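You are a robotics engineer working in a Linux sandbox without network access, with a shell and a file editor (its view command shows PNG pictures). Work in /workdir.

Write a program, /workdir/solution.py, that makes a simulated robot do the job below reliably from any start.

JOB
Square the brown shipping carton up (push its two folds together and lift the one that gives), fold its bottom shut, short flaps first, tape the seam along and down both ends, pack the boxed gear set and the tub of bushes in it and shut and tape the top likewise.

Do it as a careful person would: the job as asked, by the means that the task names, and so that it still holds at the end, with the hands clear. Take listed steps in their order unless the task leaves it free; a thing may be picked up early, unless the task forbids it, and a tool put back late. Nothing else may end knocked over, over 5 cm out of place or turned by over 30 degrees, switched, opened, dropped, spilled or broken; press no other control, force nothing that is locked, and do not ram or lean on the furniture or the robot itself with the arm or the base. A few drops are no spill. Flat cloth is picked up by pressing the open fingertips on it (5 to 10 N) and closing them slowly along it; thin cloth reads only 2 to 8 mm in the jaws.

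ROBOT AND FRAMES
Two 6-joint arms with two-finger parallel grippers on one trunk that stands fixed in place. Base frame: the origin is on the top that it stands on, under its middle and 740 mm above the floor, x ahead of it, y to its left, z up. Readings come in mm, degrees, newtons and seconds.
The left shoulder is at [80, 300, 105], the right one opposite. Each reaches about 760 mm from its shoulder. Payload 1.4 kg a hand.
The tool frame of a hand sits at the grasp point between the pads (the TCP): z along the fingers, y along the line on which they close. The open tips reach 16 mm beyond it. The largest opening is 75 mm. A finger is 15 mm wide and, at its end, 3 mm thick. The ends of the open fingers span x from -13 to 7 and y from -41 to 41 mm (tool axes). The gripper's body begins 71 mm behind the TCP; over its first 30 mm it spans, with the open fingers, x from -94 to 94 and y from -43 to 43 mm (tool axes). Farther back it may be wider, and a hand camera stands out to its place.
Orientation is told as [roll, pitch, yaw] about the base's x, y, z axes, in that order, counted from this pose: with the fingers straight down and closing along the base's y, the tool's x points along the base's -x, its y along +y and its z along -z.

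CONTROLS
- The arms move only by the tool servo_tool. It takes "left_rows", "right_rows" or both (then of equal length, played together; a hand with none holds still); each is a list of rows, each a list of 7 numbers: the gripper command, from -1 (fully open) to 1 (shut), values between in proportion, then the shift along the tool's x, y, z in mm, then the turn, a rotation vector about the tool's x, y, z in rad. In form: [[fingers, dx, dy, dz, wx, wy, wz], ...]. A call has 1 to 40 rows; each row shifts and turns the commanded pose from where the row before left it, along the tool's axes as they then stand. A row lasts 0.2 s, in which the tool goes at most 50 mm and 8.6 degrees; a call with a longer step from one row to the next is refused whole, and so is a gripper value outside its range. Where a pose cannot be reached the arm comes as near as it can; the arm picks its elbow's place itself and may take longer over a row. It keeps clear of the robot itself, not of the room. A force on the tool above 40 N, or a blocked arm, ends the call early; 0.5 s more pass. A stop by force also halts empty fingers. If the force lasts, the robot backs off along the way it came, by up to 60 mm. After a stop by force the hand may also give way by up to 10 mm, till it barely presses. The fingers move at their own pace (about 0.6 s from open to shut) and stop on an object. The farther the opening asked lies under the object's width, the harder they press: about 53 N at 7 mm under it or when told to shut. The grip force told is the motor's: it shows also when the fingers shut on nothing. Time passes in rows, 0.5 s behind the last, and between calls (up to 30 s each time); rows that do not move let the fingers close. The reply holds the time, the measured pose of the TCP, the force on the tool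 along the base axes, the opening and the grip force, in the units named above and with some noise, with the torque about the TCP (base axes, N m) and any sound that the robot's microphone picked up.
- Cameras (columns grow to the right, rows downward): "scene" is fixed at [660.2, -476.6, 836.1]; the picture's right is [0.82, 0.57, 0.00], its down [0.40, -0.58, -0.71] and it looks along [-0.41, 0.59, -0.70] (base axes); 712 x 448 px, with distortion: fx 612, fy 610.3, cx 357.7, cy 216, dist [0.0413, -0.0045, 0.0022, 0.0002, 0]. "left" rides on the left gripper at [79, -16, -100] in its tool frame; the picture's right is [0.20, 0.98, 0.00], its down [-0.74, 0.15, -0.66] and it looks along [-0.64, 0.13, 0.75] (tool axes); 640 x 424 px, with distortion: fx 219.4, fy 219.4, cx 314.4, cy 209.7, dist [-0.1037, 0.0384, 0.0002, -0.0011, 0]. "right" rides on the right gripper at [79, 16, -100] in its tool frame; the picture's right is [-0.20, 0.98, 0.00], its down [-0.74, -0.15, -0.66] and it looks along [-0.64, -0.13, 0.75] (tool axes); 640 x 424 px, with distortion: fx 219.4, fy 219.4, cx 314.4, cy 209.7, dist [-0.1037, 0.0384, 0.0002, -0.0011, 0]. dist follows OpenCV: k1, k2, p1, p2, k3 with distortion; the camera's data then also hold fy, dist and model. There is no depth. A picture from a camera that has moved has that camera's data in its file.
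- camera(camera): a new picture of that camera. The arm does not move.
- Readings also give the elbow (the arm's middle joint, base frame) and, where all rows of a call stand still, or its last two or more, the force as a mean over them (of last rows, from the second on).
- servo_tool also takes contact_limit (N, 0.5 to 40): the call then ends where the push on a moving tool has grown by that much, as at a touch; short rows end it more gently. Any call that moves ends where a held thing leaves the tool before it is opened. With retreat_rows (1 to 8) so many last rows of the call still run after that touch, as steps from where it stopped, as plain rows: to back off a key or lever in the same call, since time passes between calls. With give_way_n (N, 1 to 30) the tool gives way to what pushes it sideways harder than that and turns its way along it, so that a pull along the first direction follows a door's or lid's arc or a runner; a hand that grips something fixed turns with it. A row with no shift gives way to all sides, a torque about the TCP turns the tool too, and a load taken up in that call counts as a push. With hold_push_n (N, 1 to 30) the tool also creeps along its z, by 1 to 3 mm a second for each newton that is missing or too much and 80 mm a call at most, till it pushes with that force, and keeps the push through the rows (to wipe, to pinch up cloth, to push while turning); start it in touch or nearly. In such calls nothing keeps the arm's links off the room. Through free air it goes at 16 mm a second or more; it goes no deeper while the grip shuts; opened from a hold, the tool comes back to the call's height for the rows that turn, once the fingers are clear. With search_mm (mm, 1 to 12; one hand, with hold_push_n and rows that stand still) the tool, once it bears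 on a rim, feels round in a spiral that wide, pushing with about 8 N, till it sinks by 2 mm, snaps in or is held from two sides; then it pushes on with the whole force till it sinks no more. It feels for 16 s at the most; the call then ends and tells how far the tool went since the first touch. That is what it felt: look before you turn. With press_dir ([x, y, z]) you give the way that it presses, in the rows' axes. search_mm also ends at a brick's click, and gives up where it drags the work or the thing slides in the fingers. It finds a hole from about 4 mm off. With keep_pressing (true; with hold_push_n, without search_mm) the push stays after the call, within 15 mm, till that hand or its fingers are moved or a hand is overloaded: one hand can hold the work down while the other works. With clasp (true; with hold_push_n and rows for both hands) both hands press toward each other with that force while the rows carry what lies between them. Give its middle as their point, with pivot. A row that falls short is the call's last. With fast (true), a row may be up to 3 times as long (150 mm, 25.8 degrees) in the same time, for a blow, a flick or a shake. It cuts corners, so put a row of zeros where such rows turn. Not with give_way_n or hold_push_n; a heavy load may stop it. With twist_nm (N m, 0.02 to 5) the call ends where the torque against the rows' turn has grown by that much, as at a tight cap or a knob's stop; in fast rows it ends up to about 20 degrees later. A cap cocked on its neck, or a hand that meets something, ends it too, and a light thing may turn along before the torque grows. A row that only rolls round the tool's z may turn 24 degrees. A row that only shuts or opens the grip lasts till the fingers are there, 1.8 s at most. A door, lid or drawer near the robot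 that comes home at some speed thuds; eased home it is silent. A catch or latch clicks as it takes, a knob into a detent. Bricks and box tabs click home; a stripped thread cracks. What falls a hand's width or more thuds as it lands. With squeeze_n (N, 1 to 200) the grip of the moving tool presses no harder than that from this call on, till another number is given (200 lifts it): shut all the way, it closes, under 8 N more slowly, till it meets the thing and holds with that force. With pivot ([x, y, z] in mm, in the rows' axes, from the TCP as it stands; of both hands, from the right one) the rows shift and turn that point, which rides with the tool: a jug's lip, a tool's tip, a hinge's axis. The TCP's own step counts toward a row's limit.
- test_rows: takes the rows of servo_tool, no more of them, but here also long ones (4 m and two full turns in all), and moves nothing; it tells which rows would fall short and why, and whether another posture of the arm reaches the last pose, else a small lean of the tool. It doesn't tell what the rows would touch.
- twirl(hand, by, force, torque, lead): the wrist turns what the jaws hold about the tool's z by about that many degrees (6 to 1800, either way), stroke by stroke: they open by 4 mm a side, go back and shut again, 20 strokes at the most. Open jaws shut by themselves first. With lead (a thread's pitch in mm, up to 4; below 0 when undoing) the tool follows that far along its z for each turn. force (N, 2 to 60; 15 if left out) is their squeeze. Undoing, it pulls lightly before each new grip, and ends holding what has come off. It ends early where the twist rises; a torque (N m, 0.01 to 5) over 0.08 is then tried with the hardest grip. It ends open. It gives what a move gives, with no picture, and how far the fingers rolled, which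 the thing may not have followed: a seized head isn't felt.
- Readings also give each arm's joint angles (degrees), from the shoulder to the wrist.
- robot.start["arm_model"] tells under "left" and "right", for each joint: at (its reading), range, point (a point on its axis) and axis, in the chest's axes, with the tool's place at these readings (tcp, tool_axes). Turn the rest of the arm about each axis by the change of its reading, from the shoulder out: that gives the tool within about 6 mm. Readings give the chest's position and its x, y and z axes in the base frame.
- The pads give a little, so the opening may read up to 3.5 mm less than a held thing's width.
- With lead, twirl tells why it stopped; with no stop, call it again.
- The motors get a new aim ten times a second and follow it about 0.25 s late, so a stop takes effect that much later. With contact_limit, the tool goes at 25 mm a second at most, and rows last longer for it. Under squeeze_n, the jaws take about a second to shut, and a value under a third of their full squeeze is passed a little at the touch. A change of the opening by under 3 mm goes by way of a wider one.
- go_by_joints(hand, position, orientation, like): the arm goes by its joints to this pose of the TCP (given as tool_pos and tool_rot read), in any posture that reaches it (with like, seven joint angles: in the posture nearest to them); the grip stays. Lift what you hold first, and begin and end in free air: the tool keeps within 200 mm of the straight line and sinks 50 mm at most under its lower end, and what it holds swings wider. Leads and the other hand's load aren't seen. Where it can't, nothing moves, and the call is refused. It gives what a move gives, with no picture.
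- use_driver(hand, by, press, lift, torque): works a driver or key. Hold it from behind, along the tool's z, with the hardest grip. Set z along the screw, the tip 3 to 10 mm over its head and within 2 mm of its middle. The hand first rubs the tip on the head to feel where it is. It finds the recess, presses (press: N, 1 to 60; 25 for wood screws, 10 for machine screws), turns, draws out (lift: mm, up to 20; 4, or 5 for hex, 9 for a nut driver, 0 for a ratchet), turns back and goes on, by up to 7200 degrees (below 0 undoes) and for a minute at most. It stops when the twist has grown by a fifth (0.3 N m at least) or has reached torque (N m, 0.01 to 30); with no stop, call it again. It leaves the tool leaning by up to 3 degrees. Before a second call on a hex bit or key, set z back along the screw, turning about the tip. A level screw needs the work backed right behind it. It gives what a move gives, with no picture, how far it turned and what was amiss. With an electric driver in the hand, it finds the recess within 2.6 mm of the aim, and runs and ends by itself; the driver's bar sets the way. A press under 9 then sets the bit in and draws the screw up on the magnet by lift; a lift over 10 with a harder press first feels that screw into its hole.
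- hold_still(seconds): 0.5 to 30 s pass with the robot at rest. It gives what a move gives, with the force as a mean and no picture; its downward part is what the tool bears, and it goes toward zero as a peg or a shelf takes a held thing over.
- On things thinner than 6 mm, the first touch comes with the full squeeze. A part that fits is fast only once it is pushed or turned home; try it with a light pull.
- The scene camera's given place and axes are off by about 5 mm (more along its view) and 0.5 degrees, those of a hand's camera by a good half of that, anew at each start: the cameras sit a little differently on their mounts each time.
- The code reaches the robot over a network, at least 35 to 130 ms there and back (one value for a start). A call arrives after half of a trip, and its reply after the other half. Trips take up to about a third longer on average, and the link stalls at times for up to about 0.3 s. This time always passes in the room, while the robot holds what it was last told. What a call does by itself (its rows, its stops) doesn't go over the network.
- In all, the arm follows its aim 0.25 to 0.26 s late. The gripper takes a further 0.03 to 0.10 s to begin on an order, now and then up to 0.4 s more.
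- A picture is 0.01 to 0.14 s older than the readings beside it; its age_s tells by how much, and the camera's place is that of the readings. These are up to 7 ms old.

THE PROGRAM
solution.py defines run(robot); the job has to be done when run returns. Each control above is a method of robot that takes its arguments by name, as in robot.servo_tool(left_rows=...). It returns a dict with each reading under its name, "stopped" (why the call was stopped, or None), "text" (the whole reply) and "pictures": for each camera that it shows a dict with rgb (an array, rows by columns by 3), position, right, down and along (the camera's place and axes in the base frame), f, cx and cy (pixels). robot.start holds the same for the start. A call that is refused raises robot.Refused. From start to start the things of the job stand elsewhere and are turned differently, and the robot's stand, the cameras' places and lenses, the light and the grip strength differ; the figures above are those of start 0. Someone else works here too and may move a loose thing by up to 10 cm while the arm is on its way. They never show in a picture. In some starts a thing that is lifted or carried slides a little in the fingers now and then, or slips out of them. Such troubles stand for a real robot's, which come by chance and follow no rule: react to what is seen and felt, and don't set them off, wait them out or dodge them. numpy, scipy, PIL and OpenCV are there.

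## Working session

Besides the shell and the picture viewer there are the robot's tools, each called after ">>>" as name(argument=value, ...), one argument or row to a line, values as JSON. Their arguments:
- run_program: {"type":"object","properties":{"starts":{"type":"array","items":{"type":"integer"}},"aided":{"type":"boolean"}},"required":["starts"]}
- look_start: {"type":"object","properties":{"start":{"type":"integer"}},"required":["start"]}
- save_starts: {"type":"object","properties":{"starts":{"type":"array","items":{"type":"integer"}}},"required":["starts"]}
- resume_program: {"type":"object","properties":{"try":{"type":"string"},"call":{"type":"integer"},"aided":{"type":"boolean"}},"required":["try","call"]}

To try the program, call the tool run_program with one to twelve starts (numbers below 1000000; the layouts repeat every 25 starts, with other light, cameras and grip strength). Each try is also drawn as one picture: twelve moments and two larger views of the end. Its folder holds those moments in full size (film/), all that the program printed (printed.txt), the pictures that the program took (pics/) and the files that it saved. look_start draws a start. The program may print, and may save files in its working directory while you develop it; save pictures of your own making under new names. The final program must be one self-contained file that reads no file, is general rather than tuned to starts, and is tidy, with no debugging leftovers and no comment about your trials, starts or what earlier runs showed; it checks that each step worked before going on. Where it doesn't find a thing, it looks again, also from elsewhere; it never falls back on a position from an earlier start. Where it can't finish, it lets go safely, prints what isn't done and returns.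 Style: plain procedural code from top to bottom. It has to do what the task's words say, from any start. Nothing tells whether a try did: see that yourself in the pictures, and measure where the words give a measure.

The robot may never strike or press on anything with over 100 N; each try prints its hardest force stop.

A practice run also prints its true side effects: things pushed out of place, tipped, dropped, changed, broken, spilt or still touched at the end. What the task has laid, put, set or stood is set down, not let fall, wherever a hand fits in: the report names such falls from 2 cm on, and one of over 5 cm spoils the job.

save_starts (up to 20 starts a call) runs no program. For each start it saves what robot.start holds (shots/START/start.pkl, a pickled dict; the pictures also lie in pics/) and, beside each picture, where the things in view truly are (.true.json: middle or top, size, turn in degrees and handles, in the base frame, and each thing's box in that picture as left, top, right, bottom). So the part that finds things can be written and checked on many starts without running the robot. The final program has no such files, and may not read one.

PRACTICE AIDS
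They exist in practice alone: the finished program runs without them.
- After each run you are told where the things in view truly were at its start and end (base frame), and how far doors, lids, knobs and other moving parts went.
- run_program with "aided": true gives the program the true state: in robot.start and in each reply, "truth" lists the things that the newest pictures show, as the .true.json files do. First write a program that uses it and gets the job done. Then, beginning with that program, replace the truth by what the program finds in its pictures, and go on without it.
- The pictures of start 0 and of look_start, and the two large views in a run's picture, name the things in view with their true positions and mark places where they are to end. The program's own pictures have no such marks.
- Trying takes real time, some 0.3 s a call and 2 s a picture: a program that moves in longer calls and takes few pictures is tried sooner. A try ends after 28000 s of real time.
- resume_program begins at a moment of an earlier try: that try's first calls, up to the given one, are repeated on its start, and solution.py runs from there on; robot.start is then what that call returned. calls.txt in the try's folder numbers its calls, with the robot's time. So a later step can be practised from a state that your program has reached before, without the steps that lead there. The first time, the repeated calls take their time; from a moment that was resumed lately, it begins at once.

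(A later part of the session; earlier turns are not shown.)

```bash
cd /workdir; cat src/f_*.py src/j_*.py
```

```text
# ---------------------------------------------------------------- pictures

# Bounds on log red/blue, on greenness and on log brightness, all counted from the table top's.
COLOURS = {"table": ((-0.21, 0.19), (-0.1, 0.1), (-9, 9)), "card": ((0.78, 1.45), (-0.16, 0.13), (-9, 9)),
           "white": ((0.26, 0.6), (-0.14, 0.04), (0.3, 9)), "red": ((1.0, 9), (-9, -0.22), (-9, 9)),
           "orange": ((1.3, 9), (-0.3, 9), (-9, 9)), "blue": ((-9, -0.24), (-9, 0.05), (-9, 9)),
           "paper": ((0.15, 0.68), (-0.14, 0.08), (-9, 9)), "pale": ((-9, 0.3), (-9, 0.05), (0.24, 9)), "warm": ((0.22, 9), (-9, 9), (-9, 9))}
COARSE = 4  # pixels a cell in the map of what hides the view


def camera_frame(picture):
    R = np.column_stack([picture["right"], picture["down"], picture["along"]])
    u, _, vt = np.linalg.svd(R)
    return frame(picture["position"], u @ vt)


def project(view, points):
    """Pixels of points; those outside the lens's field land far outside the picture."""
    X = at(inv(view["T"]), points)
    z = np.maximum(X[..., 2], 1e-3)
    x, y = X[..., 0] / z, X[..., 1] / z
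    k1, k2, p1, p2, k3 = view["dist"]
    r2 = np.minimum(x * x + y * y, 4.5)
    s = 1 + r2 * (k1 + r2 * (k2 + r2 * k3))
    x, y = np.clip(x, -9, 9), np.clip(y, -9, 9)
    u = view["f"] * (x * s + 2 * p1 * x * y + p2 * (r2 + 2 * x * x)) + view["cx"]
    v = view["fy"] * (y * s + p1 * (r2 + 2 * y * y) + 2 * p2 * x * y) + view["cy"]
    return np.stack([u, v], -1)


def sample(image, uv):
    """Values of an image at pixels given in an array of any shape."""
    flat = np.asarray(uv, np.float32).reshape(-1, 2)
    grid = np.resize(flat, (len(flat) // 1000 + 1, 1000, 2))
    out = cv2.remap(image, grid, None, cv2.INTER_LINEAR, borderMode=cv2.BORDER_REPLICATE)
    return out.reshape(-1, *image.shape[2:])[:len(flat)].reshape(*np.shape(uv)[:-1], *image.shape[2:])


def coarse_rays(view):
    """Rays through every few pixels, in the camera's axes."""
    h, w = view["rgb"].shape[:2]
    uv = np.dstack(np.meshgrid(np.arange(0.0, w, COARSE), np.arange(0.0, h, COARSE)))
    K = np.array([[view["f"], 0, view["cx"]], [0, view["fy"], view["cy"]], [0, 0, 1]])
    xy = cv2.undistortPoints(uv.reshape(-1, 1, 2), K, np.array(view["dist"], float)).reshape(uv.shape)
    return unit(np.dstack([xy, np.ones(uv.shape[:2])]))


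def place(view):
    """Work out where the camera truly was, and what the robot itself hides from it."""
    camera = view["camera"]
    if camera in HANDS:
        q = view["joints"][camera]
        view["T"] = true_fk(camera, q, view["terms"]) @ inv(fk(camera, q)) @ view["given"] @ nudge(S["errors"][camera][7])
    else:
        view["T"] = view["given"] @ nudge(S["errors"][camera])
    eye = view["T"][:3, 3]
    balls = np.vstack([body(h, view["joints"][h], view["widths"][h])[0] for h in HANDS])
    balls = balls[np.linalg.norm(balls[:, :3] - eye, axis=1) > 80]
    rays = view["rays"].reshape(-1, 3) @ view["T"][:3, :3].T
    depth = np.minimum(first_ball(eye, rays, balls), first_hit(eye, rays, POLE)[0])
    view["depth"] = cv2.erode(depth.reshape(view["rays"].shape[:2]).astype(np.float32), np.ones((2, 2)))


def new_view(camera, picture):
    view = {"fy": picture["f"], "dist": np.zeros(5), **picture, "camera": camera, "given": camera_frame(picture),
            "joints": {h: joints(h) for h in HANDS}, "widths": {h: opening(h) for h in HANDS}}
    if camera in HANDS:
        view["terms"] = error_terms(camera, joints(camera), S["told"][camera] - joints(camera))
    view["rays"] = coarse_rays(view)
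    place(view)
    rgb = np.asarray(view["rgb"], np.float32)
    sharp, logs = cv2.GaussianBlur(rgb, (0, 0), 0.7), np.log(cv2.GaussianBlur(rgb, (0, 0), 1.1) + 5)
    view["warmth"], view["light"] = sharp[..., 0] - sharp[..., 2], np.log(sharp.mean(2) + 12)
    view["colour"] = np.dstack([logs[..., 0] - logs[..., 2], 1.5 * (logs[..., 1] - logs.mean(2)), logs.mean(2)])
    return view


def take(*cameras):
    views = []
    for camera in cameras:
        S["now"] = {**S["now"], **S["robot"].camera(camera=camera)}
        views.append(new_view(camera, S["now"]["pictures"][camera]))
        log(camera)  #D
    return views


def balance(views):
    """Learn the table top's colour in each camera: the bluest large share of what lies between the arms."""
    points = lattice(np.arange(60, 300, 8), np.arange(-560, 560, 8), 0)
    for camera in {view["camera"] for view in views}:
        found = np.vstack([sample(v["colour"], project(v, points[seen(v, points)])) for v in views if v["camera"] == camera])
        tint = np.array([np.percentile(found[:, 0], 12), 0.0]) if len(found) > 30 else np.array([-0.4, 0.06])
        for _ in range(3 if len(found) > 30 else 0):
            tint = np.median(found[np.abs(found[:, 0] - tint[0]) < 0.15, :2], axis=0)
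        S["tint"][camera] = tint
    for view in views:
        view.pop("kinds", None)


def likeness(view, kinds):
    """For each pixel, from 0 to 1, how well its colour suits one of these kinds."""
    def band(values, bounds, soft):
        return np.clip(np.minimum(values - bounds[0], bounds[1] - values) / soft + 0.5, 0, 1)

    known = view.setdefault("kinds", {})
    if kinds not in known:
        a, b = (view["colour"][..., k] - np.float32(S["tint"][view["camera"]][k]) for k in (0, 1))
        light, table = view["colour"][..., 2], np.abs(a) < 0.15
        light = light - np.median(light[table] if table.mean() > 0.02 else light)
        known[kinds] = np.max([band(a, A, 0.08) * band(b, B, 0.05) * band(light, L, 0.2)
                               for A, B, L in map(COLOURS.get, kinds.split())], axis=0)
    return known[kinds]


def seen(view, points, uv=None):
    """Which points lie in the picture and not behind the robot."""
    uv = project(view, points) if uv is None else uv
    h, w = view["rgb"].shape[:2]
    inside = (uv[..., 0] > 3) & (uv[..., 0] < w - 4) & (uv[..., 1] > 3) & (uv[..., 1] < h - 4)
    return inside & (np.linalg.norm(points - view["T"][:3, 3], axis=-1) < sample(view["depth"], np.ceil(uv / COARSE)))


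def shaded(views, blocks):
    """The views, with these boxes hiding what lies behind them."""
    out = []
    for view in views:
        reach = first_hit(view["T"][:3, 3], view["rays"].reshape(-1, 3) @ view["T"][:3, :3].T, blocks)[0]
        view.setdefault("kinds", {})
        out.append({**view, "depth": np.minimum(view["depth"], reach.reshape(view["depth"].shape).astype(np.float32))})
    return out


# ---------------------------------------------------------------- finding shapes in pictures

def evidence(views, kinds, points):
    """From -1 to 1, how far the views agree that the points show these colours; 0 where none sees them."""
    total, weight = 0.0, 0.03
    for view in views:
        uv = project(view, points)
        sees = seen(view, points, uv) * np.minimum(1.4 * view["f"] / np.linalg.norm(points - view["T"][:3, 3], axis=-1), 1) ** 2
        total, weight = total + sees * (2 * sample(likeness(view, kinds), uv) - 1), weight + sees
    return total / weight


def match(views, parts, T):
    return sum(weight * evidence(views, kinds, at(T, points)).mean() for kinds, weight, points in parts)


def locate(views, parts, middle, span, yaws, cell=6.0):
    """The place on the table at which the parts (colours, weight, points) suit the views best."""
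    pad = int(max(np.hypot(*points[:, :2].T).max() for _, _, points in parts) / cell) + 2
    xs, ys = (m + cell * np.arange(-int(s / cell) - pad, int(s / cell) + pad + 1) for m, s in zip(middle, span))
    scores = np.zeros((len(yaws), len(xs) - 2 * pad, len(ys) - 2 * pad), np.float32)
    for kinds, weight, points in parts:
        levels = np.round(points[:, 2] / cell)
        for level in np.unique(levels):
            here = points[levels == level]
            plane = evidence(views, kinds, lattice(xs, ys, here[:, 2].mean())).reshape(len(xs), len(ys))
            plane = (plane * weight / len(points)).astype(np.float32)
            for score, yaw in zip(scores, yaws):
                for i, j in np.round((here @ rz(yaw).T)[:, :2] / cell).astype(int) + pad:
                    score += plane[i:i + score.shape[0], j:j + score.shape[1]]
    k, i, j = np.unravel_index(gaussian_filter(scores, 0.6, mode="nearest").argmax(), scores.shape)
    return spot(xs[i + pad], ys[j + pad], yaws[k])


def contours(view, blocks, inner):
    """Points on the boxes' outlines, their boxes, their ways outward, and whether nothing lies behind them."""
    eye, rows = view["T"][:3, 3], []
    for k, (T, half) in enumerate(blocks):
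        local = at(inv(T), eye)
        for a, b, c in ((0, 1, 2), (1, 2, 0), (2, 0, 1)):
            n = int(half[a] / 4)
            for sb, sc in ((1, 1), (1, -1), (-1, 1), (-1, -1)):
                if n and (sb * local[b] > half[b]) != (sc * local[c] > half[c]):
                    corner = sb * half[b] * T[:3, b] + sc * half[c] * T[:3, c]
                    out = unit(np.cross(T[:3, 3] + corner - eye, T[:3, a]))
                    points = T[:3, 3] + corner + np.outer((np.arange(n) * 2 + 1 - n) / n * half[a], T[:3, a])
                    rows.append(np.hstack([points, np.tile([k, *(out * np.sign(out @ corner)), *T[:3, a]], (n, 1))]))
    rows = np.vstack(rows)
    rows = rows[seen(view, rows[:, :3])]
    points, out, far = rows[:, :3], rows[:, 4:7], np.linalg.norm(rows[:, :3] - eye, axis=1)
    beyond = np.min([first_hit(eye, unit(points + out * gap - eye), blocks)[0]
                     for gap in (0.05, np.maximum(8, 5 * far / view["f"])[:, None])], axis=0)
    keep = (beyond > far + 12 if inner else np.isinf(beyond)) & seen(view, points + 5 * out)
    return points[keep], rows[keep, 3].astype(int), out[keep], rows[keep, 7:], np.isinf(beyond[keep])


def edges(view, blocks, kinds, reach, inner=False):
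    """Seek the boxes' outlines within reach pixels.

    Gives the points whose edges are found, their boxes, their misses in pixels,
    how each miss grows as its point moves, and how many points were tried.
    """
    points, owner, out, along, outer = contours(view, blocks, inner)
    uv = project(view, points)
    normal = unit(project(view, points + along) - uv + 1e-9)[:, ::-1] * [-1, 1]
    normal *= np.sign(((project(view, points + out) - uv) * normal).sum(1))[:, None]
    steps = np.arange(-2 * int(reach) - 8, 2 * int(reach) + 9) / 2
    line, steps = uv[:, None] + steps[:, None] * normal[:, None], steps[6:-6]
    suits, warmth, light = (sample(image, line) for image in (likeness(view, kinds), view["warmth"], view["light"]))
    slope = np.where(outer[:, None], np.abs(warmth[:, 5:-7] - warmth[:, 7:-5]) / 4, np.abs(light[:, 5:-7] - light[:, 7:-5]) / 0.04)
    score = slope * suits[:, :-12] * np.where(outer[:, None], 1 - suits[:, 12:], suits[:, 12:])
    best = (score * (1 - 0.5 * np.abs(steps) / reach)).argmax(1)
    share = slope ** 2 * (np.abs(steps - steps[best, None]) <= 2) + 1e-9
    growth = np.column_stack([((project(view, points + 0.1 * e) - uv) * normal).sum(1) * 10 for e in np.eye(3)])
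    found = score.max(1) > 1
    return points[found], owner[found], -(share @ steps / share.sum(1))[found], growth[found], len(points)


def robust_step(J, misses, x, doubt, scale):
    """The change of x that best undoes the misses, heeding stray ones little and keeping x within its doubt."""
    step = np.zeros(len(x))
    for widen in (4, 2, 1, 1, 1):
        weight = 0.1 / ((widen * scale) ** 2 + (misses + J @ step) ** 2)
        step = -np.linalg.solve((J.T * weight) @ J + np.diag(doubt ** -2.0), (J.T * weight) @ misses + x / doubt ** 2)
    return step


def fit(views, shape, kinds, doubt, reaches=(14, 9, 6, 4), inner=False):
    """The x at which the boxes shape(x) lie on the edges in the views, and the share of their outlines that does."""
    x, doubt = np.zeros(len(doubt)), np.array(doubt, float)
    for reach in reaches:
        blocks = shape(x)
        moves = np.array([[B @ inv(A) - np.eye(4) for (A, _), (B, _) in zip(blocks, shape(x + 0.1 * e))] for e in np.eye(len(x))])
        J, misses, scales, tried = [], [], [], 0
        for view in views:
            pixels = max(3.0, reach * view["f"] / np.linalg.norm(view["T"][:3, 3] - blocks[0][0][:3, 3]))
            points, owner, miss, growth, count = edges(view, blocks, kinds, pixels, inner and reach < 10)
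            J.append(10 * np.einsum("ni,xnij,nj->nx", growth, moves[:, owner, :3], np.column_stack([points, np.ones(len(points))])))
            misses, scales, tried = np.r_[misses, miss], np.r_[scales, np.full(len(miss), pixels / 4)], tried + count
        step = robust_step(np.vstack(J), misses, x, doubt, scales)
        x = x + step
    return x, (np.abs(misses + np.vstack(J) @ step) < 2.5 * scales).sum() / (tried + 5)


# ---------------------------------------------------------------- measuring the robot's own errors

JOINT_DOUBT = np.array([[2, 2, 2, 2, 2, 4], [0.2] * 3 + [0.8] * 3, [0.4] * 6, [0.3] * 6, [0.7] * 6, [0.7] * 6,
                        [2, 2, 2, 0.5, 0.5, 0.5], [3, 3, 3, 0.4, 0.4, 0.4]])


def hinges(points, axes):
    """How the room moves (shift, turn) with a degree round each of these axes."""
    return np.radians(np.hstack([np.cross(points, axes), axes]))


def nudges(T):
    """How the room moves (shift, turn) with each part of a nudge of this frame."""
    return np.vstack([np.hstack([T[:3, :3].T, np.zeros((3, 3))]), hinges(T[:3, 3], T[:3, :3].T)])


def calibrate(views, box):
    """Fit the errors of the joints and the cameras to the flat carton's outline in all views.

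    Gives the carton and, for each camera, the share of the outline that fits.
    """
    doubt = np.r_[JOINT_DOUBT.ravel(), JOINT_DOUBT.ravel(), 5, 5, 10, 0.5, 0.5, 0.5, 50, 50, 10]
    x, base, shares = np.zeros(len(doubt)), spot(*box["T"][:2, 3], 0), {}
    for degrees in (8, 7, 5, 3.5, 2, 1.2, 0.8, 0.8):
        S["errors"].update(left=x[:48].reshape(8, 6), right=x[48:96].reshape(8, 6), scene=x[96:102])
        flat = moved(box, base @ spot(*x[102:]) @ inv(base) @ box["T"])
        rows, misses, scales, shares = [], [], [], {}
        for view in views:
            place(view)
            camera, pixels = view["camera"], 3.8 * degrees
            points, _, miss, growth, count = edges(view, carton_blocks(flat), "card", pixels)
            moves = np.zeros((len(x), 6))
            moves[102:] = nudges(frame(flat["T"][:3, 3]))[[0, 1, 5]]
            if camera in HANDS:
                turns = view["terms"][:, :, None] * hinges(*chain(camera, view["joints"][camera])[1:])
                k = 48 * HANDS.index(camera)
                moves[k:k + 48] = -np.vstack([turns.reshape(36, 6), nudges(frame(foot(camera))), nudges(view["T"])])
            else:
                moves[96:102] = -nudges(view["T"])
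            rows.append(np.hstack([growth, np.cross(points, growth)]) @ moves.T)
            misses, scales = np.r_[misses, miss], np.r_[scales, np.full(len(miss), pixels / 6)]
            shares.setdefault(camera, []).append(((np.abs(miss) < 1.2).sum() + 3) / (count + 3))
        x = x + robust_step(np.vstack(rows), misses, x, doubt, scales)
    say('cal', np.median(np.abs(misses)).round(2), {c: (np.array(s) * 100).astype(int) for c, s in shares.items()})  #D
    return flat, min(np.mean(shares[h]) for h in HANDS)


# ---------------------------------------------------------------- folding flaps

SETTING = 15  # seconds that a crease takes to set; it then springs back by two fifths


def bent(box, flaps, angle):
    angles = box["flaps"].copy()
    angles[list(flaps)] = angle
    return carton(box["T"], box["angle"], angles)


def flaps_on_top(pair):
    """For each hand, the upper flap of that one of these two walls which is on its side."""
    return {h: k + 4 * (S["box"]["T"][2, 2] < 0) for h, k in facing_walls(S["box"], pair).items()}


def plan_folds(flaps, end, choices, fade=0.0):
    """For each hand, a function that gives its pose and its push at an angle of its flap."""
    box, reach = S["box"], 54.0
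    angles = np.linspace(0, end, 4)
    shapes = [carton_blocks(bent(box, flaps.values(), a)) for a in angles]

    def pressing(hand, choice, angle, off=0.0):
        (skew, tilt, roll), k = choice, flaps[hand]
        F, inward = flap_frame(box, k, angle), flap_frame(box, k, 0)[:3, 1]
        azimuth = atan2(inward[1], inward[0]) + SIDE[hand] * skew * (1 - fade * angle / end)
        R = lean(azimuth, max(tilt - 0.22 * max(angle - 20, 0), 28), -SIDE[hand] * roll)
        torque = np.interp(angle - box["flaps"][k], [0, 25, 90], [0, 1.1, 1.4]) * (WIDE if k % 4 < 2 else LONG)
        return touching(at(F, [0, -CARD - off, reach]), R, F[:3, 1]), torque / reach * F[:3, 1]

    plans, busy = {}, [h for h in HANDS if h not in flaps]
    mates = [body(h, S["aim"][h])[0] for h in busy] * len(angles)
    for h in flaps:
        best = easiest(h, choices, lambda c: [pressing(h, c, a)[0] for a in angles], shapes, mates=mates, enough=24)
        plans[h] = partial(pressing, h, best)
        mates = [body(h, true_ik(h, plans[h](a)[0])[0], 0.0)[0] for a in angles]
    return plans


def meet_flaps(plans, angle=0.0):
    use_fingertips({h: 0.0 for h in plans})
    for h, plan in plans.items():
        travel(h, plan(angle, 20)[0], margin=14)
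    settle(*plans, within=3.0)
    straight({h: plan(angle)[0] for h, plan in plans.items()}, 8)


def bend_flaps(plans, start, end, step=5.0, down=0.0, brace=None):
    """Push the flaps from one angle to another, and at last so many newtons down; False if one of them does not give.

    A bracing hand stays where it is and pushes back.
    """
    angles = np.linspace(start, end, int(abs(end - start) / step) + 2)[1:]
    more = np.linspace(0, down * EZ, len(angles))
    paths = {h: [plan(a)[0] for a in angles] for h, plan in plans.items()}
    pushes = {h: [plan(a)[1] for a in angles] - more for h, plan in plans.items()}
    if brace:
        paths[brace] = [aim(brace)] * len(angles)
        pushes[brace] = S["push"][brace][2] * EZ - pushes[OTHER[brace]] * [0.5, 0.5, 0]
    through(paths, pushes)
    lags = [(at(aim(h), TIP) - tip(h)) @ unit(pushes[h][-1] - 0.01 * EZ) for h in plans]
    say('bend', end, np.round(lags)); tell()  #D
    return sum(lags) < 8 + 5 * len(lags)


def leave_flaps(plans, start, rest):
    angles = np.linspace(start, rest, int((start - rest) / 10) + 2)
    through({h: [plan(a)[0] for a in angles] + [plan(rest, off)[0] for off in (12, 25)] for h, plan in plans.items()},
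            {h: [f * S["push"][h][:3] for f in np.r_[np.linspace(1, 0, len(angles)) ** 2, 0, 0]] for h in plans})


def fold_short(end):
    """Fold both short flaps in, far past level and long enough for the creases to set."""
    flaps = flaps_on_top((0, 1))
    start = np.clip(S["box"]["flaps"][list(flaps.values())].min(), 0, 80)
    plans = plan_folds(flaps, end, leans((0, 15, -15, 30, 45, -30), (60, 52, 45), (180, 150, -150)), 0.65)
    meet_flaps(plans, start)
    bend_flaps(plans, start, end)
    wait(SETTING)
    leave_flaps(plans, end, 72)
    note_carton(bent(S["box"], flaps.values(), 0.6 * end))


def trap_short_flaps():
    """Hold both short flaps down with the left hand till the right hand has turned its long flap over them.

    Short flaps that stand a little open would jam the long ones. The right hand
    bears on the flap's rim, since a push on its face would slide the carton away.
    """
    seam, k = seam_frame(S["box"]), flaps_on_top((2, 3))["right"]
    F, spread = flap_frame(S["box"], k, 0), lean(yaw_of(seam) - 90, 20, 180)

    def toppling(angle, off=0.0):
        R = lean(atan2(F[1, 1], F[0, 1]) - 15, np.interp(angle, [30, 85], [74, 54]), 90)
        point = at(F @ frame(R=rx(-angle)), [0, -CARD, FLAP]) + 22 * R[:, 2] + (off + 8) * EZ
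        inward, down = (np.interp(angle, [0, 6, 22, 50], forces) for forces in ([0, 1, 2.5, 0.5], [0, 10, 10, 7]))
        return tip_at(point, R), inward * F[:3, 1] - down * EZ

    above, start = reaching("left", tip_at(at(seam, [0, 24, 95]), spread)), max(S["box"]["flaps"][k], 0)
    use_fingertips({"left": 75.0})
    make_room("left", above)
    travel("left", above, margin=12)
    straight({"left": tip_at(at(seam, [0, 22, 32]), spread)}, 10)
    settle("left")
    straight({"left": tip_at(at(seam, [0, 22, -12]), spread)}, 5, {"left": -3 * EZ})
    meet_flaps({"right": toppling}, start)
    gives = bend_flaps({"right": toppling}, start, 46, 2.0)
    straight({"left": above}, 12, {"left": NO_PUSH})
    if not gives:
        return leave_flaps({"right": toppling}, 40, 0)
    bend_flaps({"right": toppling}, 46, 86, 3.0)
    wait(SETTING)
    leave_flaps({"right": toppling}, 86, 50)
    note_carton(bent(bent(S["box"], flaps_on_top((0, 1)).values(), 87), [k], 50))


def fold_long():
    """Fold both long flaps over the short ones: together if they stand alike, or else the lower one first."""
    flaps = flaps_on_top((2, 3))
    starts = {h: np.clip(S["box"]["flaps"][k], 0, 60) for h, k in flaps.items()}
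    first, second = sorted(HANDS, key=starts.get, reverse=True)
    choices = leans((0, 15, 30, 45, 60, -15), (60, 52, 68), (60, 90, 30, 180, 135))
    held, brace, half = {}, None, starts[second] + 30
    if starts[first] > starts[second] + 25:
        held, brace = plan_folds({first: flaps[first]}, 92, choices), first
        meet_flaps(held, starts[first])
        bend_flaps(held, starts[first], 92, down=7.0)
        note_carton(bent(S["box"], [flaps[first]], 90))
    plans = plan_folds({h: k for h, k in flaps.items() if h != brace}, 92, choices)
    meet_flaps(plans, starts[second])
    if not bend_flaps(plans, starts[second], half + 10, brace=brace):
        leave_flaps(plans, half, starts[second])
        return leave_flaps(held, 92, 45) if held else None
    bend_flaps(plans, half + 10, 92, brace=brace)
    wait(SETTING)
    leave_flaps({**held, **plans}, 92, 45)
    note_carton(bent(bent(S["box"], flaps.values(), 52), flaps_on_top((0, 1)).values(), 90))
```

```bash
cd /workdir; cat src/g_*.py src/i_*.py
```

```text
# ---------------------------------------------------------------- finding the things

SLANT = frame([0, -96, 0], rx(-28))  # the leaflet's face
LOOKS = {
    "gear set": [("white orange", 0.35, lattice(np.linspace(-44, 44, 9), [-20, -7, 7, 20], 36)), ("white", 0.2, border(47, 23, 36)),
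                 ("warm", 0.2, border(47, 22, 8)), ("table", 0.25, border(68, 43, 18))],
    "tub": [("blue pale white", 0.25, ring(0, 0, 38, 11)), ("blue", 0.3, ring(0, 0, 38, 23)), ("blue pale", 0.2, ring(0, 0, 15, 21)),
            ("table", 0.25, ring(0, 0, 19, 44))],
    "gun": [("red", 0.25, ring(33, 8, 54, 26)), ("orange", 0.25, ring(33, 8, 50, 46)),
            ("red", 0.3, lattice(np.arange(-145, -40, 7), -17, 29)), ("table", 0.2, lattice(np.arange(-165, -60, 12), [-58, 24], 15))],
    "held gun": [("red", 0.3, ring(33, 8, 53, 34)), ("orange card", 0.3, ring(33, 8, 53, 42)), ("orange card", 0.1, ring(33, 8, 53, 51)),
                 ("red", 0.3, lattice(np.arange(-148, -39, 9), -17, [18, 29, 40]))],
    "leaflet": [("white", 0.35, at(SLANT, lattice(np.linspace(-200, 200, 17), 0, [8, 290]))),
                ("white", 0.2, at(SLANT, lattice([-203, 203], 0, np.linspace(8, 290, 6)))),
                ("table", 0.25, lattice(np.linspace(-200, 200, 17), -110, 0)), ("table", 0.2, lattice([-226, 226], [-95, -80, -65], 0))],
    "flat": [("card", 0.3, lattice(np.linspace(-150, 150, 9), np.linspace(-90, 90, 5), 10)), ("card", 0.35, border(170, 114, 10)),
             ("table", 0.35, border(193, 136, 10))]}
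CORNERS = lattice([-1, 1], [-1, 1], [-1, 1])
OUTLINES = {"gear set": "warm", "tub": "blue pale", "gun": "red orange"}


def outline(name, T):
    if name == "gun":
        return drum(T @ frame([33, 8, 0]), 54, 5, 53) + [block(T, [-153, -28, 14], [-33, -6, 44])]
    length, width, height = GOODS[name]
    if name == "tub":
        return drum(T, width / 2, height - 10, height) + drum(T, width / 2 - 3, 0, height - 10)
    return [block(T, [-length / 2, -width / 2, 0], [length / 2, width / 2, height])]


def note(name, T):
    """Keep where a thing is, and keep the arms off it."""
    S[name] = T
    if name == "gun":
        S["things"][name] = [block(T, [-154, -30, 0], [-20, -4, 48]), block(T, [-30, -63, 0], [154, 63, 58])]
    elif name == "leaflet":
        S["things"][name] = [block(T @ SLANT, [-210, 0, 0], [210, 10, 300]), block(T, [-210, -40, 0], [210, 96, 100])]
    else:
        length, width, height = GOODS[name]
        S["things"][name] = [block(T, [-length / 2, -width / 2, 0], [length / 2, width / 2, height])]
    return T


def find(views, name, middle, span, yaws=None):
    """Where a loose thing lies, or None if the views do not show it."""
    if yaws is None:
        yaws = {"tub": [0], "gear set": np.arange(0, 180, 6), "gun": np.arange(0, 360, 4)}[name]
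    rough = locate(views, LOOKS[name], middle, span, yaws, 5.0)
    x, share = fit(views, lambda x: outline(name, rough @ spot(*x)), OUTLINES[name], [8, 8, 0.01 if name == "tub" else 6], (9, 6, 4))
    score = match(views, LOOKS[name], rough @ spot(*x))
    say('find', name, (rough @ spot(*x))[:2, 3], round(yaw_of(rough) + x[2]), x, round(score, 2), round(share, 2))  #D
    return rough @ spot(*x) if score > 0.3 and share > 0.3 else None


def draw_postures():
    """Postures to look from, with each hand camera's frame in them."""
    qs = RANDOM.uniform([-110, -35, 55, -5, -62, -108], [110, 40, 135, 83, 62, 108], (14000, 6))
    qs = S["postures"] = qs[np.abs(qs[:, 1:4].sum(1) - 165) < 48]
    poses = np.array([fk("left", q) for q in qs])
    for h in HANDS:
        mount = inv(read_pose(h)) @ camera_frame(S["now"]["pictures"][h])
        S["eyes"][h] = frame(foot(h) - foot("left")) @ poses @ mount


def outlook(hand, points):
    """For each posture, the share of the points in the free part of the picture, their distance and how steeply it looks."""
    eyes = S["eyes"][hand]
    X = (points - eyes[:, None, :3, 3]) @ eyes[:, :3, :3]
    u, v = (X[..., k] / np.maximum(X[..., 2], 1) for k in (0, 1))
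    free = (np.abs(u) < 1.35) & (v > -0.95) & (v < np.where(np.abs(u) > 0.85, 0.6, -0.08))
    line = eyes[:, :3, 3] - points.mean(0)
    return free.mean(1), np.linalg.norm(line, axis=1), atan2(line[:, 2], np.hypot(line[:, 0], line[:, 1]))


def go_to_best(hand, costs, clearance=40.0):
    """Go to the cheapest posture that is well clear of everything."""
    gap = room(hand)
    good = (q for q in S["postures"][np.argsort(costs)[:600]] if gap(q) > clearance and fk(hand, q)[2, 3] > 90)
    for q, _ in zip(good, range(3)):
        try:
            return travel(hand, q, margin=18)
        except NoWay:
            continue
    raise Trouble("the %s hand finds no place to look from" % hand)


def watch(hand, points, steep=55.0, aside=-999.0):
    """Turn a hand's camera on the points, from a posture near the one that it is in and so far to its own side."""
    share, distance, slope = outlook(hand, points)
    way = np.abs(S["postures"] - S["aim"][hand]).max(1)
    side = SIDE[hand] * (S["eyes"][hand][:, 1] @ [0, 30, 100, 1] - points[:, 1].mean())
    go_to_best(hand, 6 * (1 - share) + np.abs(distance - 340) / 120 + np.maximum(steep - slope, 0) / 15 + way / 90
               + np.maximum(aside - side, 0) / 30)


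def survey():
    """Take pictures of the whole table, and of the flat carton from many postures."""
    reach = max(read_pose(h)[0, 3] for h in HANDS)
    S["things"] = {"unseen": [block(np.eye(4), [-900, -900, 0], [900, 900, 55]), block(np.eye(4), [-900, -900, 0], [-150, 900, 900]),
                              block(frame([reach, 0, 100], ry(25)), [0, -900, -100], [500, 900, 900])]}
    sides = {h: border(150, 130, 20) + [170, 500 * SIDE[h], 0] for h in HANDS}
    views = []
    for h in HANDS:
        watch(h, sides[h])
    views += take("scene", *HANDS)
    for h in HANDS:
        watch(h, border(130, 170, 20) + [190, 0, 0])
        views += take(h)
        balance(views)
        middle = locate(views, LOOKS["flat"], (200, 0), (200, 350), np.arange(0, 180, 3), 8.0)
        share, distance, slope = outlook(h, at(middle, border(180, 123, 10)))
        used = [S["aim"][h]]
        for _ in range(9):
            novelty = np.min([np.linalg.norm((S["postures"] - q) / [25, 18, 20, 22, 30, 60], axis=1) for q in used], axis=0)
            way = np.abs(S["postures"] - S["aim"][h]).max(1)
            go_to_best(h, 20 * np.maximum(0.65 - share, 0) + np.maximum(distance - 330, 0) / 120 + np.maximum(35 - slope, 0) / 4
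                       - novelty + way / 150, 30.0)
            used.append(S["aim"][h])
            views += take(h)
        watch(h, sides[h] + [110, -130 * SIDE[h], 0])
        views += take(h)
    views += take("scene")
    balance(views)
    return views, middle


def flat_at(middle):
    return lying(middle @ frame([-(LONG + WIDE) / 2, 0, 0]), FLAT)


def on_table(T):
    return spot(T[0, 3], T[1, 3], yaw_of(T))


def slot_darkness(views, middle):
    """How dark the flat carton is where the slots between the flaps of its upper layer would be."""
    ys = np.r_[-118:-55:9, 64:120:9]
    points = at(middle, lattice(np.arange(-16, 17, 2) - (LONG - WIDE) / 2, ys, 10)).reshape(-1, len(ys), 3)
    depths = []
    for view in views:
        light = sample(view["light"], project(view, points))[:, seen(view, points).all(0)]
        depths += list(np.median(light, axis=0) - light[4:-4].min(0)) if light.size else []
    return np.median(depths) if depths else 0.0


def map_table(views):
    """Find the blue table top, the leaflet that stands on it and the wall behind that."""
    xs, ys = np.arange(-420, 700, 8.0), np.arange(-900, 900, 8.0)
    blue = evidence(views, "table", lattice(xs, ys, 0)).reshape(len(xs), len(ys)) > 0.2
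    cells = np.argwhere(cv2.morphologyEx(blue.astype(np.uint8), cv2.MORPH_OPEN, np.ones((7, 7))))
    middle, size, yaw = cv2.minAreaRect(np.column_stack([xs[cells[:, 0]], ys[cells[:, 1]]]).astype(np.float32))
    top = spot(*middle, wrap(4 * yaw) / 4)
    half = np.abs(rz(yaw - yaw_of(top))[:2, :2] @ size) / 2 + 4
    S["table"] = (top, half)
    leaflet = locate(views, LOOKS["leaflet"], middle, half, np.arange(0, 360, 4), 8.0)
    leaflet = locate(views, LOOKS["leaflet"], leaflet[:2, 3], (16, 16), yaw_of(leaflet) + np.arange(-4, 4.5), 3.0)
    say('table', top[:2, 3], half, 'leaflet', leaflet[:2, 3], round(yaw_of(leaflet)), match(views, LOOKS["leaflet"], leaflet).round(2))  #D
    if match(views, LOOKS["leaflet"], leaflet) > 0.2:
        note("leaflet", leaflet)
        back = np.sign(leaflet[0, 1]) * half[0]
        S["things"]["wall"] = [block(top, [back, -2000, 0], [2 * back, 2000, 1500])]


def inside_table(points):
    """How far each point lies within the table's edge."""
    top, half = S["table"]
    return (half - np.abs(at(inv(top), points)[..., :2])).min(-1)


def look_round():
    """Measure the robot's errors and find all things."""
    views, middle = survey()
    flat, share = calibrate(views, flat_at(middle))
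    middle = on_table(flat["T"])
    if slot_darkness(views, middle @ spot(0, 0, 180)) > slot_darkness(views, middle):
        flat, share = calibrate(views, flat_at(middle @ spot(0, 0, 180)))
    found = {name: find(views, name, (220, 0), (280, 700)) for name in OUTLINES}
    if share < 0.8 or any(T is None for T in found.values()):
        raise Trouble("not all things are seen clearly")
    S["things"] = {}
    note_carton(flat)
    for name, T in found.items():
        note(name, T)
    S["gun's place"] = found["gun"]
    map_table(views)


def seek(name):
    """Look over the whole table for a loose thing that is not where it was."""
    for middle in (S[name][:3, 3], [200, 0, 0], [200, 450, 0], [200, -450, 0]):
        hands = [h for h in HANDS if SIDE[h] * middle[1] > -100 and not len(S["held"][h])]
        for h in hands:
            watch(h, border(110, 110, 20) + middle, aside=60 * (len(hands) - 1) or -999)
        T = find(shaded(take("scene", *hands), S["things"]["carton"]), name, (220, 0), (280, 700))
        if T is not None:
            return note(name, T)
    raise Trouble("the %s is not to be seen" % name)


# ---------------------------------------------------------------- following the carton

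def varied(box, x):
    """The carton shifted, turned and sheared, and with its flaps bent, by the parts of x."""
    T, angle = box["T"], box["angle"] + x[3]
    rise = abs(T[2, 1]) * WIDE / 2 * (sin(angle) - sin(box["angle"]))
    return carton(frame(T[:3, 3] + [x[0], x[1], rise], rz(x[2]) @ T[:3, :3]), angle, box["flaps"] + x[4:])


def loose_flaps(box):
    """The flaps that are on top and not taped, long ones first."""
    return [k for k in (2, 3, 0, 1, 6, 7, 4, 5) if box["T"][2, 2] * (1 if k < 4 else -1) > 0.5 and k not in S["taped"]]


def carton_points(box):
    return np.vstack([at(T, lattice([-1, 0, 1], 0, [-1, 0, 1]) * (half - 4)) for T, half in carton_blocks(box)])


def flap_angle(views, box, k):
    """The angle at which a flap's rim lies on edges in the views, with card just inside it."""
    others = carton_blocks(box)
    w = others.pop(4 + k)[1][0]
    rim = np.vstack([lattice(np.linspace(6 - w, w - 6, 14), -CARD / 2, FLAP), lattice([-w, w], -CARD / 2, [35, 50, 65])])
    inward = np.where(rim[:, 2:] == FLAP, -EZ, -np.sign(rim[:, :1]) * EX)
    angles = np.arange(-30, 120, 2.0)
    points, inner, along = (np.array([at(flap_frame(box, k, a), p) for a in angles])
                            for p in (rim, rim + 7 * inward, rim + np.cross(inward, EY)))
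    scores = -np.abs(angles - box["flaps"][k]) / 150
    for view in views:
        eye, uv = view["T"][:3, 3], project(view, points)
        far = np.linalg.norm(points - eye, axis=2)
        free = first_hit(eye, unit(points - eye).reshape(-1, 3), others)[0].reshape(far.shape) > far - 3
        normal = unit(project(view, along) - uv + 1e-9)[..., ::-1] * [-1, 1]
        line = uv + np.array([-1.8, 0, 1.8])[:, None, None, None] * normal
        contrast = np.tanh(np.ptp(sample(view["light"], line), axis=0) / 0.25 + np.ptp(sample(view["warmth"], line), axis=0) / 80)
        card = sample(likeness(view, "card orange"), project(view, inner))
        scores += min(2 * view["f"] / far.mean(), 1) * (seen(view, points, uv) * free * (contrast - 0.25 - 0.7 * (1 - card))).mean(1)
    return angles[scores.argmax()]


def cover_card(views, box, span):
    """The carton, shifted, turned and sheared till it covers most of the card in the views and least of all else."""
    worths = []
    for view in views:
        far = np.linalg.norm((view["T"] - box["T"])[:3, 3])
        card = likeness(view, "card orange")[::COARSE, ::COARSE]
        worths.append((2 * card - 1) * (view["depth"] > far) * view["rays"][..., 2] ** 2 * (far / view["f"]) ** 2)

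    def covered(box):
        corners = np.array([at(T, CORNERS * half) for T, half in carton_blocks(box)])
        masks = [np.zeros(worth.shape, np.uint8) for worth in worths]
        for view, mask in zip(views, masks):
            for uv in (project(view, corners) * 16 / COARSE).astype(np.int32):
                cv2.fillConvexPoly(mask, cv2.convexHull(uv), 1, shift=4)
        return sum((mask * worth).sum() for mask, worth in zip(masks, worths))

    best = covered(box)
    for spread in np.geomspace(span / 2.5, 3, 450):
        trial = varied(box, np.r_[spread * RANDOM.normal(size=4) * RANDOM.choice([0.2, 1], 4) * [1, 1, 0.5, 0.7], np.zeros(8)])
        score = covered(trial) if 10 < trial["angle"] < 160 else best
        if score > best:
            best, box = score, trial
    return box


def fit_carton(views, box, span):
    """The carton as the views show it, starting from a guess, and how well that fits."""
    here, flat = on_table(box["T"]), box["angle"] < 10
    if flat:
        box = flat_at(locate(views, LOOKS["flat"], here[:2, 3], (span, span), yaw_of(here) + np.arange(-0.3 * span, 0.3 * span + 1, 3)))
    else:
        box = cover_card(views, box, span)
    bends = [6 if k in loose_flaps(box) else 0.001 if k in S["taped"] else 1 for k in range(8)]
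    doubt = np.r_[10, 10, 5, np.array([6.0] + bends) * (0.001 if flat else 1)]
    for reaches in ((16, 11, 7), (7, 5, 4)):
        x, share = fit(views, lambda x: carton_blocks(varied(box, x)), "card orange", doubt, reaches, not flat)
        box = varied(box, x)
        for k in loose_flaps(box) if reaches[0] > 10 else []:
            covered = k % 4 < 2 and box["flaps"][k // 4 * 4 + np.array([2, 3])].max() > 70
            box["flaps"][k] = 90 if covered else flap_angle(views, box, k)
    return box, share


def observe(others=(), hands=HANDS):
    """Look at the carton and note its state; others are further states that it may be in."""
    views = []
    for steep, span in ((38, 110), (60, 250)):
        for h in hands:
            watch(h, carton_points(S["box"])[::3], steep, 130)
        views += take("scene", *hands)
        best = (None, 0.0)
        for guess in (S["box"], *others):
            if best[1] < 0.75:
                best = max(best, fit_carton(views, guess, span), key=lambda found: found[1])
        judge(*best)  #D
        if best[1] > 0.55:
            return note_carton(best[0])
    raise Trouble("the carton is not seen as it should be")


# ---------------------------------------------------------------- moving the carton between both hands

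CLASP = 7.0  # newtons


def facing_walls(box, pair):
    """Which of two opposite walls is on each hand's side."""
    return {h: max(pair, key=lambda k: SIDE[h] * wall_frames(box)[k][1, 3]) for h in HANDS}


def clasp(way, above=0.0, driver=None):
    """Take the carton by its short walls through a list of poses.

    Each hand presses a little toward a fold, which keeps the walls square. With driver, the
    right hand has its fingers spread, starts with these axes and turns with the carton.
    """
    box = S["box"]
    boxes = [box] + [moved(box, T) for T in way]
    picks = np.linspace(0, len(way), 4).round().astype(int)
    shapes = [carton_blocks(boxes[i]) for i in picks]
    widths = {"left": 0.0, "right": 0.0 if driver is None else 52.0}
    aside = np.clip(0.5 * (93.0 - box["angle"]), -4, 9)
    paths, inward, spots = {}, {}, {}
    for h, k in facing_walls(box, (0, 1)).items():
        local = above * wall_frames(box)[k][2, :3] * [1, 0, 1] + [aside, -CARD, 0]
        points = spots[h] = [at(wall_frames(b)[k], local) for b in boxes]
        inward[h] = [wall_frames(b)[k][:3, 1] for b in boxes]
        if widths[h]:
            axes = [(b["T"] @ inv(box["T"]))[:3, :3] @ driver for b in boxes]
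        else:
            s = SIDE[h]
            choices = leans(-s * np.array([90, 75, 105, 65, 50, 120]), (58, 50, 42), s * np.array([-80, -60, -35, 0, 135, -135, 90]))
            best = easiest(h, choices, lambda c: [touching(points[i], lean(*c), inward[h][i]) for i in picks], shapes, enough=26)
            axes = [lean(*best)] * len(boxes)
        paths[h] = [touching(p, R, n) for p, R, n in zip(points, axes, inward[h])]
    pushes = {h: CLASP * unit(np.subtract(spots[OTHER[h]], spots[h])) for h in HANDS}
    use_fingertips(widths)
    for h in HANDS:
        travel(h, shifted(paths[h][0], -18 * inward[h][0]), margin=14)
    settle(*HANDS, within=3.0)
    straight({h: shifted(paths[h][0], 2 * inward[h][0]) for h in HANDS}, 5)
    straight({h: paths[h][0] for h in HANDS}, 5, {h: pushes[h][0] for h in HANDS}, least=3)
    slack = sum((tool(h) @ frame(TIP) - aim(h) @ frame(TIP))[:3, 3] @ inward[h][0] for h in HANDS)
    say('slack', round(slack, 1)); onwalls()  #D
    paths = {h: [shifted(T, slack / 2 * n) for T, n in zip(paths[h], inward[h])] for h in HANDS}
    through({h: paths[h][1:] for h in HANDS}, {h: pushes[h][1:] for h in HANDS})
    onwalls(); tell()  #D
    through({h: [shifted(paths[h][-1], -d * inward[h][-1]) for d in (0, 0, 4, 10, 20)] for h in HANDS},
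            {h: [f * pushes[h][-1] for f in (0.5, 0.1, 0, 0, 0)] for h in HANDS})
    note_carton(boxes[-1])


def glide(A, B, step=12.0):
    """Poses from A to B, starting and ending gently."""
    far, angle = apart(A, B)
    n = int(max(far / step, angle / (step / 2.5))) + 2
    return [between(A, B, t) for t in np.cumsum(np.r_[0.5, np.ones(n - 2), 0.5]) / (n - 1)]


def carry(x, y, by):
    """Move the carton to a place and turn it by so many degrees; one that lies on its side is slid."""
    T = S["box"]["T"]
    goal = frame([x, y, T[2, 3]], rz(by) @ T[:3, :3])
    if abs(T[2, 2]) < 0.5:
        clasp(glide(T, goal), -15.0)
    else:
        clasp([shifted(T, 5 * EZ)] + glide(shifted(T, 6 * EZ), shifted(goal, 6 * EZ)) + [shifted(goal, -EZ)], 20.0)


def quarter_turn(sign, place):
    """Lift the carton, turn it a quarter round the line between the hands and set it down at the place."""
    box = S["box"]
    T = box["T"]
    skew = wrap(2 * (yaw_of(T) - 90)) / 2

    def raised(t, gap):
        R = rz((1 - t) * skew) @ ry(90 * sign * t) @ rz(-skew) @ T[:3, :3]
        low = min(B[2, 3] - np.abs(B[2, :3]) @ half for B, half in carton_blocks(moved(box, frame(R=R))))
        return frame([*(T + t * (place - T))[:2, 3], gap - low], R)

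    way = [raised(0, g) for g in (4, 10)] + [raised(t, 16) for t in np.linspace(0, 1, 21)] + [raised(1, g) for g in (10, 5, 0, -3)]
    clasp(way, driver=rz(skew) @ ry(14 - 45 * sign) @ lean(90, 57, 180))
    note_carton(moved(box, raised(1, 0)))
```

```bash
cd /workdir; ls runs | tail -20; cat r.py; cat sq.sh tp.sh s.sh o.sh; for r in runs/07[0-9]_*; do echo $r; cut -c1-230 $r/out.txt | head -30; done
```

```text
062_start6
062_start9
063_start9
064_start9
065_start9
066_start9
067_start9
068_start9
069_start0
069_start14
069_start17
069_start2
069_start22
069_start4
069_start6
069_start9
070_start17
071_start17
072_start17
073_start14
def sub(path,a,b,n=1):
    path='/workdir/src/'+path if '/' not in path else path
    import glob; path=glob.glob(path+'*')[0]
    s=open(path).read(); assert s.count(a)>=1,('missing',path,a); assert n==0 or s.count(a)==n,('count',s.count(a),a)
    open(path,'w').write(s.replace(a,b))
def redef(path,name,text):
    import glob,re; path=glob.glob('/workdir/src/'+path+'*')[0]; s=open(path).read()
    i=s.index('\ndef '+name+'(')+1; m=re.search(r'\n\n\n(?=\S)',s[i:]); j=i+m.start()+1 if m else len(s)
    open(path,'w').write(s[:i]+text.strip('\n')+'\n'+s[j:] if text.strip() else s[:i]+s[j+2:])
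def add(path,text):
    import glob; path=glob.glob('/workdir/src/'+path+'*')[0]; s=open(path).read()
    open(path,'w').write(s.rstrip('\n')+'\n\n\n'+text.strip('\n')+'\n')
sh o.sh $1 ${2:-2} ${3:-3} | grep -v '^ F\|^easiest' | awk '/^squeeze/{printf "%s/%s/%s:%s ",$2,$3,$4,$5; n=1; next} {if(n)print ""; n=0; print}' | sed 's/\[[-0-9 ]*\]$//; s/\[0 0 0 0 0 0 0 -*0\]//' | cut -c1-${4:-230}
sh o.sh $1 $2 $3 | grep '^roll\|^EXC' | sed 's/heard: //; s/rip, /r/g; s/rip/r/; s/^roll //' | python3 -c "
import sys,re
o=''
for l in sys.stdin:
    if l.startswith('EXC'): print(o,'\n  ',l[:70].strip()); o=''; continue
    m=re.match(r'(\S+) (\S+) (\S+) \[(.*?)\] \[(.*?)\] ?(.*)',l); f=[float(x) for x in m[5].split()]
    n=sum(x*x for x in f)**.5
    if n>3.2 or m[6].strip(): o+='%s/%d(%s)%.0fN%s '%(m[1],float(m[2]),','.join(m[4].split()),n,m[6].strip())
print(o)"
# s.sh RUN : summary of all starts of a run
for d in $(ls -d runs/$1_start* | sort -t t -k3 -n); do echo "== $d $(grep MARK $d/out.txt | awk '{printf "%s:%s ",$2,$4}') $(grep real $d/out.txt)"
awk '/^MARK/{m=$2} /^EXC|^  !|^  F|ANCHOR|WATCHDOG|came down/{print "  [" m+0 "]" $0}' $d/out.txt | sed 's/attempt:[0-9]* > //; s/:[0-9]* >/ >/g; s/  */ /g' | cut -c1-${2:-170} | head -${3:-9}; done
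# o.sh RUN_start FROM_MARK [TO_MARK]
awk -v a="$2" -v b="${3:-99}" '/^MARK/{m=$2} (m+0>=a+0 && m+0<b+0){print}' runs/$1/out.txt | sed 's/-0\. / 0 /g; s/\. / /g; s/\.\]/]/g; s/  */ /g; s/\[ /[/g' | cut -c1-200
runs/070_start17
easiest left 27 [-75.  58. -80.]
easiest right 24 [  90.   58. -135.]
slack 4.9
  on [  3. -10.  20.] [-9. -5. 24.]
  on [ 1. -9. 17.] [-10.  -4.  25.]
   T  [224. 111. 123.] rpy [ 0.  0. 46.] a 87.4 [91. 90. 53. 53. -1. -0.  1. -0.]
   V 0.77 [223. 113. 121.] yaw 45 a 87 [89. 89. 51. 52.  0.  1.  2. -1.] | err [-1.  2. -2.] 0.3 -0.1 [-2 -1 -2 -1  1  1  1 -1]
find gun [ 28.1 521.4] -171 [ 2.9 -1.4 -0.4] 0.59 0.82
hold gun 21.9
grip [0. 0. 0.] 0.26 [-1.4  0.6  0.6  0.   0.2  0.4] 0.74 [-56.6 -17.6  19.4] -3.8
   G centre [-4.  3. 28.] handle [-97. -13.  28.] torques [ -8.  53. -61.   3.  -6.  -6.]
hold gun 21.9
grip [-8. -4.  3.] 0.42 [ 2.1 -0.8  0.9 -0.2 -2.6 -0.4] 0.44 [-52.1 -16.2  23.2] -3.6
   G centre [ 3. -2. 30.] handle [-91. -19.  30.] torques [   8. -122.   42.    9.   -5.   -3.]
   V 0.89 [223. 113. 121.] yaw 46 a 88 [89. 90. 50. 52.  1.  1.  2.  0.] | err [-1.  3. -2.] 0.7 0.6 [-2  0 -3 -2  1  1  1  1]
MARK 40 call 264 t 598.3
TRY 0 5
roll -137 -50.0 5 [-140.   -2.  -50.] [-1.9  2.7  3.5] 
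roll -121 -50.0 5 [-124.   -1.  -48.] [-1.6  2.6  1.8] 
roll -121 -50.0 5 [-119.    0.  -52.] [2.  6.3 2.3] 
{'name': 'red tape gun', 'centre': [113.0, 2.0, 264.0], 'size': [307.0, 125.0, 58.0], 'yaw': -139.0, 'tilt': 90, 'foot_top_z': [106.0, 422.0], 'handles': [[131.0, 19.0, 356.0]]}
   T  [228. 113. 124.] rpy [ 0.  1. 46.] a 88.0 [91. 90. 90. 90. -1. -0.  1.  0.]
[-4.5, -6.3, -1.0] taken
roll -121 -20 5 [-117.    2.  -23.] [3.9 4.5 1.1] heard: rip
real 93
runs/071_start17
TRY 14 5 6.3
roll -139 -50.0 5 [-144.   -2.  -45.] [-1.   1.7  0.8] 
roll -127 -50.0 5 [-126.   -2.  -46.] [-0.7  1.6  0.6] 
roll -127 -50.0 5 [-121.   -1.  -50.] [2.9 5.2 0.6] 
  fw 4.6 side -2.5 skew 11.7 centre [-161.   17.   88.] c [228. 113. 125.]
roll -123 -15 5 [-120.   -1.  -19.] [2.4 6.2 1.6] heard: rip
real 14
runs/072_start17
grip [-4. -4.  3.] 0.39 [ 0.  -0.5  1.4 -0.1 -2.6 -0.2] 0.47 [-54.1 -16.5  22.6] -3.6
   G centre [ 4. -2. 31.] handle [-90. -18.  30.] torques [ -96. -129.  192.  -16.   17.   22.]
TRY 1 5 10.3
roll -137 -50.0 5 [-141.   -3.  -51.] [-3.   3.3  2.1] 
roll -121 -50.0 5 [-120.    1.  -44.] [-1.5  2.5  1.8] 
roll -121 -50.0 5 [-110.    3.  -50.] [5.2 8.5 2.9] 
  fw 4.9 side -2.8 skew 2.7 centre [-159.   29.   91.] c [239. 112. 124.] [-10.5  -0.5  -2.1] [109.0, 426.0]
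roll -112 -9 5 [-99.   5. -11.] [5.2 7.9 1.5] 
  fw 6.4 side -1.7 skew 1.8 centre [-151.   32.  129.] c [243. 113. 125.] [-8.1  2.9 -9.6] [146.0, 466.0]
roll -137 -12 5 [-120.    2.  -11.] [-2.   0.5  0.8] 
TRY 1 5 6.3
roll -137 -50.0 5 [-128.   -0.  -47.] [-3.8  2.9  3.2] 
roll -121 -50.0 5 [-120.   -1.  -48.] [-2.8  3.3  2.2] 
roll -121 -50.0 5 [-114.    2.  -52.] [1.6 5.9 1.8] 
  fw 4.1 side -1.8 skew 2.9 centre [-159.   32.   88.] c [241. 111. 124.] [-6.7 -0.8  0.1] [106.0, 422.0]
roll -116 -9 5 [-112.    2.  -10.] [2.3 5.8 1.1] 
  fw 5.6 side -1.5 skew 3.0 centre [-155.   32.  130.] c [241. 111. 124.] [-5.2  3.2 -9.1] [147.0, 465.0]
roll -137 -12 5 [-127.    2.  -13.] [-1.6  0.4  0.5] 
TRY 1 5 4.3
roll -137 -50.0 5 [-131.    0.  -49.] [-3.2  2.4  3.2] 
roll -121 -50.0 5 [-118.   -0.  -52.] [-2.7  3.1  2.1] 
roll -121 -50.0 5 [-115.    2.  -55.] [0.  5.  2.3] 
  fw 4.1 side -1.8 skew 3.2 centre [-161.   31.   84.] c [241. 111. 124.] [-6.3 -0.7 -1.2] [102.0, 418.0]
roll -117 -9 5 [-114.    2.  -13.] [2.  3.7 0.7] 
  fw 5.0 side -1.9 skew 3.5 centre [-158.   32.  126.] c [241. 111. 124.] [-3.4  2.3 -8.8] [144.0, 461.0]
roll -137 -12 5 [-126.    2.  -17.] [-1.1  0.   0.2] 
TRY 1 0 6.3
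roll -137 -50.0 0 [-135.    1.  -52.] [-0.5  0.6  1. ] 
roll -121 -50.0 0 [-116.    2.  -53.] [-1.9  2.1  2.4] 
roll -121 -50.0 0 [-114.    3.  -56.] [1.8 5.9 2.9] 
runs/073_start14
113 l [380.   1.  14.] aim [379.   0.  14.] f[ 1. -1.  2.] r [-17.  -1.  15.] aim [-15.   0.  14.] f[-2. -1.  4.] folds [ 2. -8.  4.] [361.  24.   9.] 2
115 l [378.   2.   2.] aim [378.   0.   3.] f[1. 0. 2.] r [-14.  -1.   4.] aim [-12.   0.   3.] f[-1. -1.  2.] folds [ 2. -8.  4.] [361.  24.   9.] 2
117 l [379.   0.   2.] aim [378.   0.   3.] f[1. 1. 3.] r [-14.  -0.  -1.] aim [-9.  0. -2.] f[-8. -1. 16.] folds [ 2. -8.  4.] [361.  24.   9.] 2
119 l [367.  -1.   2.] aim [365.  -0.   3.] f[-1.  3. -1.] r [-14.  -0.  -1.] aim [-9.  0. -2.] f[-7. -2. 17.] folds [ 2. -8.  4.] [361.  24.   9.] 2
121 l [355.   1.   0.] aim [352.   0.   2.] f[ 1.  4. -1.] r [-14.  -0.  -1.] aim [-9.  0. -2.] f[-8. -1. 17.] folds [-6. -9.  4.] [353.  25.   9.] 2
123 l [350.   1.   1.] aim [346.   0.   2.] f[ 2.  4. -0.] r [-14.  -0.  -1.] aim [-9.  0. -2.] f[-8. -0. 18.] folds [-10. -10.   4.] [348.  25.   9.] 2
125 l [349.   0.   2.] aim [346.   0.   2.] f[ 5.  4. -0.] r [-13.  -0.  -1.] aim [-9.  0. -2.] f[-13.   2.  20.] folds [-11.  -6.   4.] [348.  25.   9.] 2
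  F 126 [7, 26] each
127 l [347.  -3.  29.] aim [344.   0.  31.] f[ 6. -0. -4.] r [-13.  -0.  -1.] aim [-9.  0. -2.] f[-13.   1.  22.] folds [-12.  -1.   5.] [346.  23.  34.] 2
129 l [345.  -1.  47.] aim [342.   0.  52.] f[ 5. -0. -5.] r [-13.   0.  -1.] aim [-9.  0. -2.] f[-12.   1.  22.] folds [-14.   1.  16.] [344.  23.  43.] 8
131 l [314.  -7.  80.] aim [337.   0.  82.] f[ 2.  3. -3.] r [-13.  -0.  -0.] aim [-9.  0. -2.] f[-10.   0.  19.] folds [-10.   0.   4.] [349.  24.   9.] 2
133 l [306.  -7.  85.] aim [335.   0.  89.] f[ 2.  3. -3.] r [-13.   0.  -1.] aim [-9.  0. -2.] f[-10.   0.  19.] folds [-10.   0.   4.] [349.  24.   9.] 2
135 l [289. -11.  85.] aim [335.   0.  89.] f[ 3.  3. -2.] r [-13.   0.  -1.] aim [-9.  0. -2.] f[-12.  -0.  20.] folds [-10.   0.   4.] [349.  24.   9.] 2
EXC Done() run:2345 > trial:2449 > square_up:1376 > straight:393 > each:2447
real 40
```

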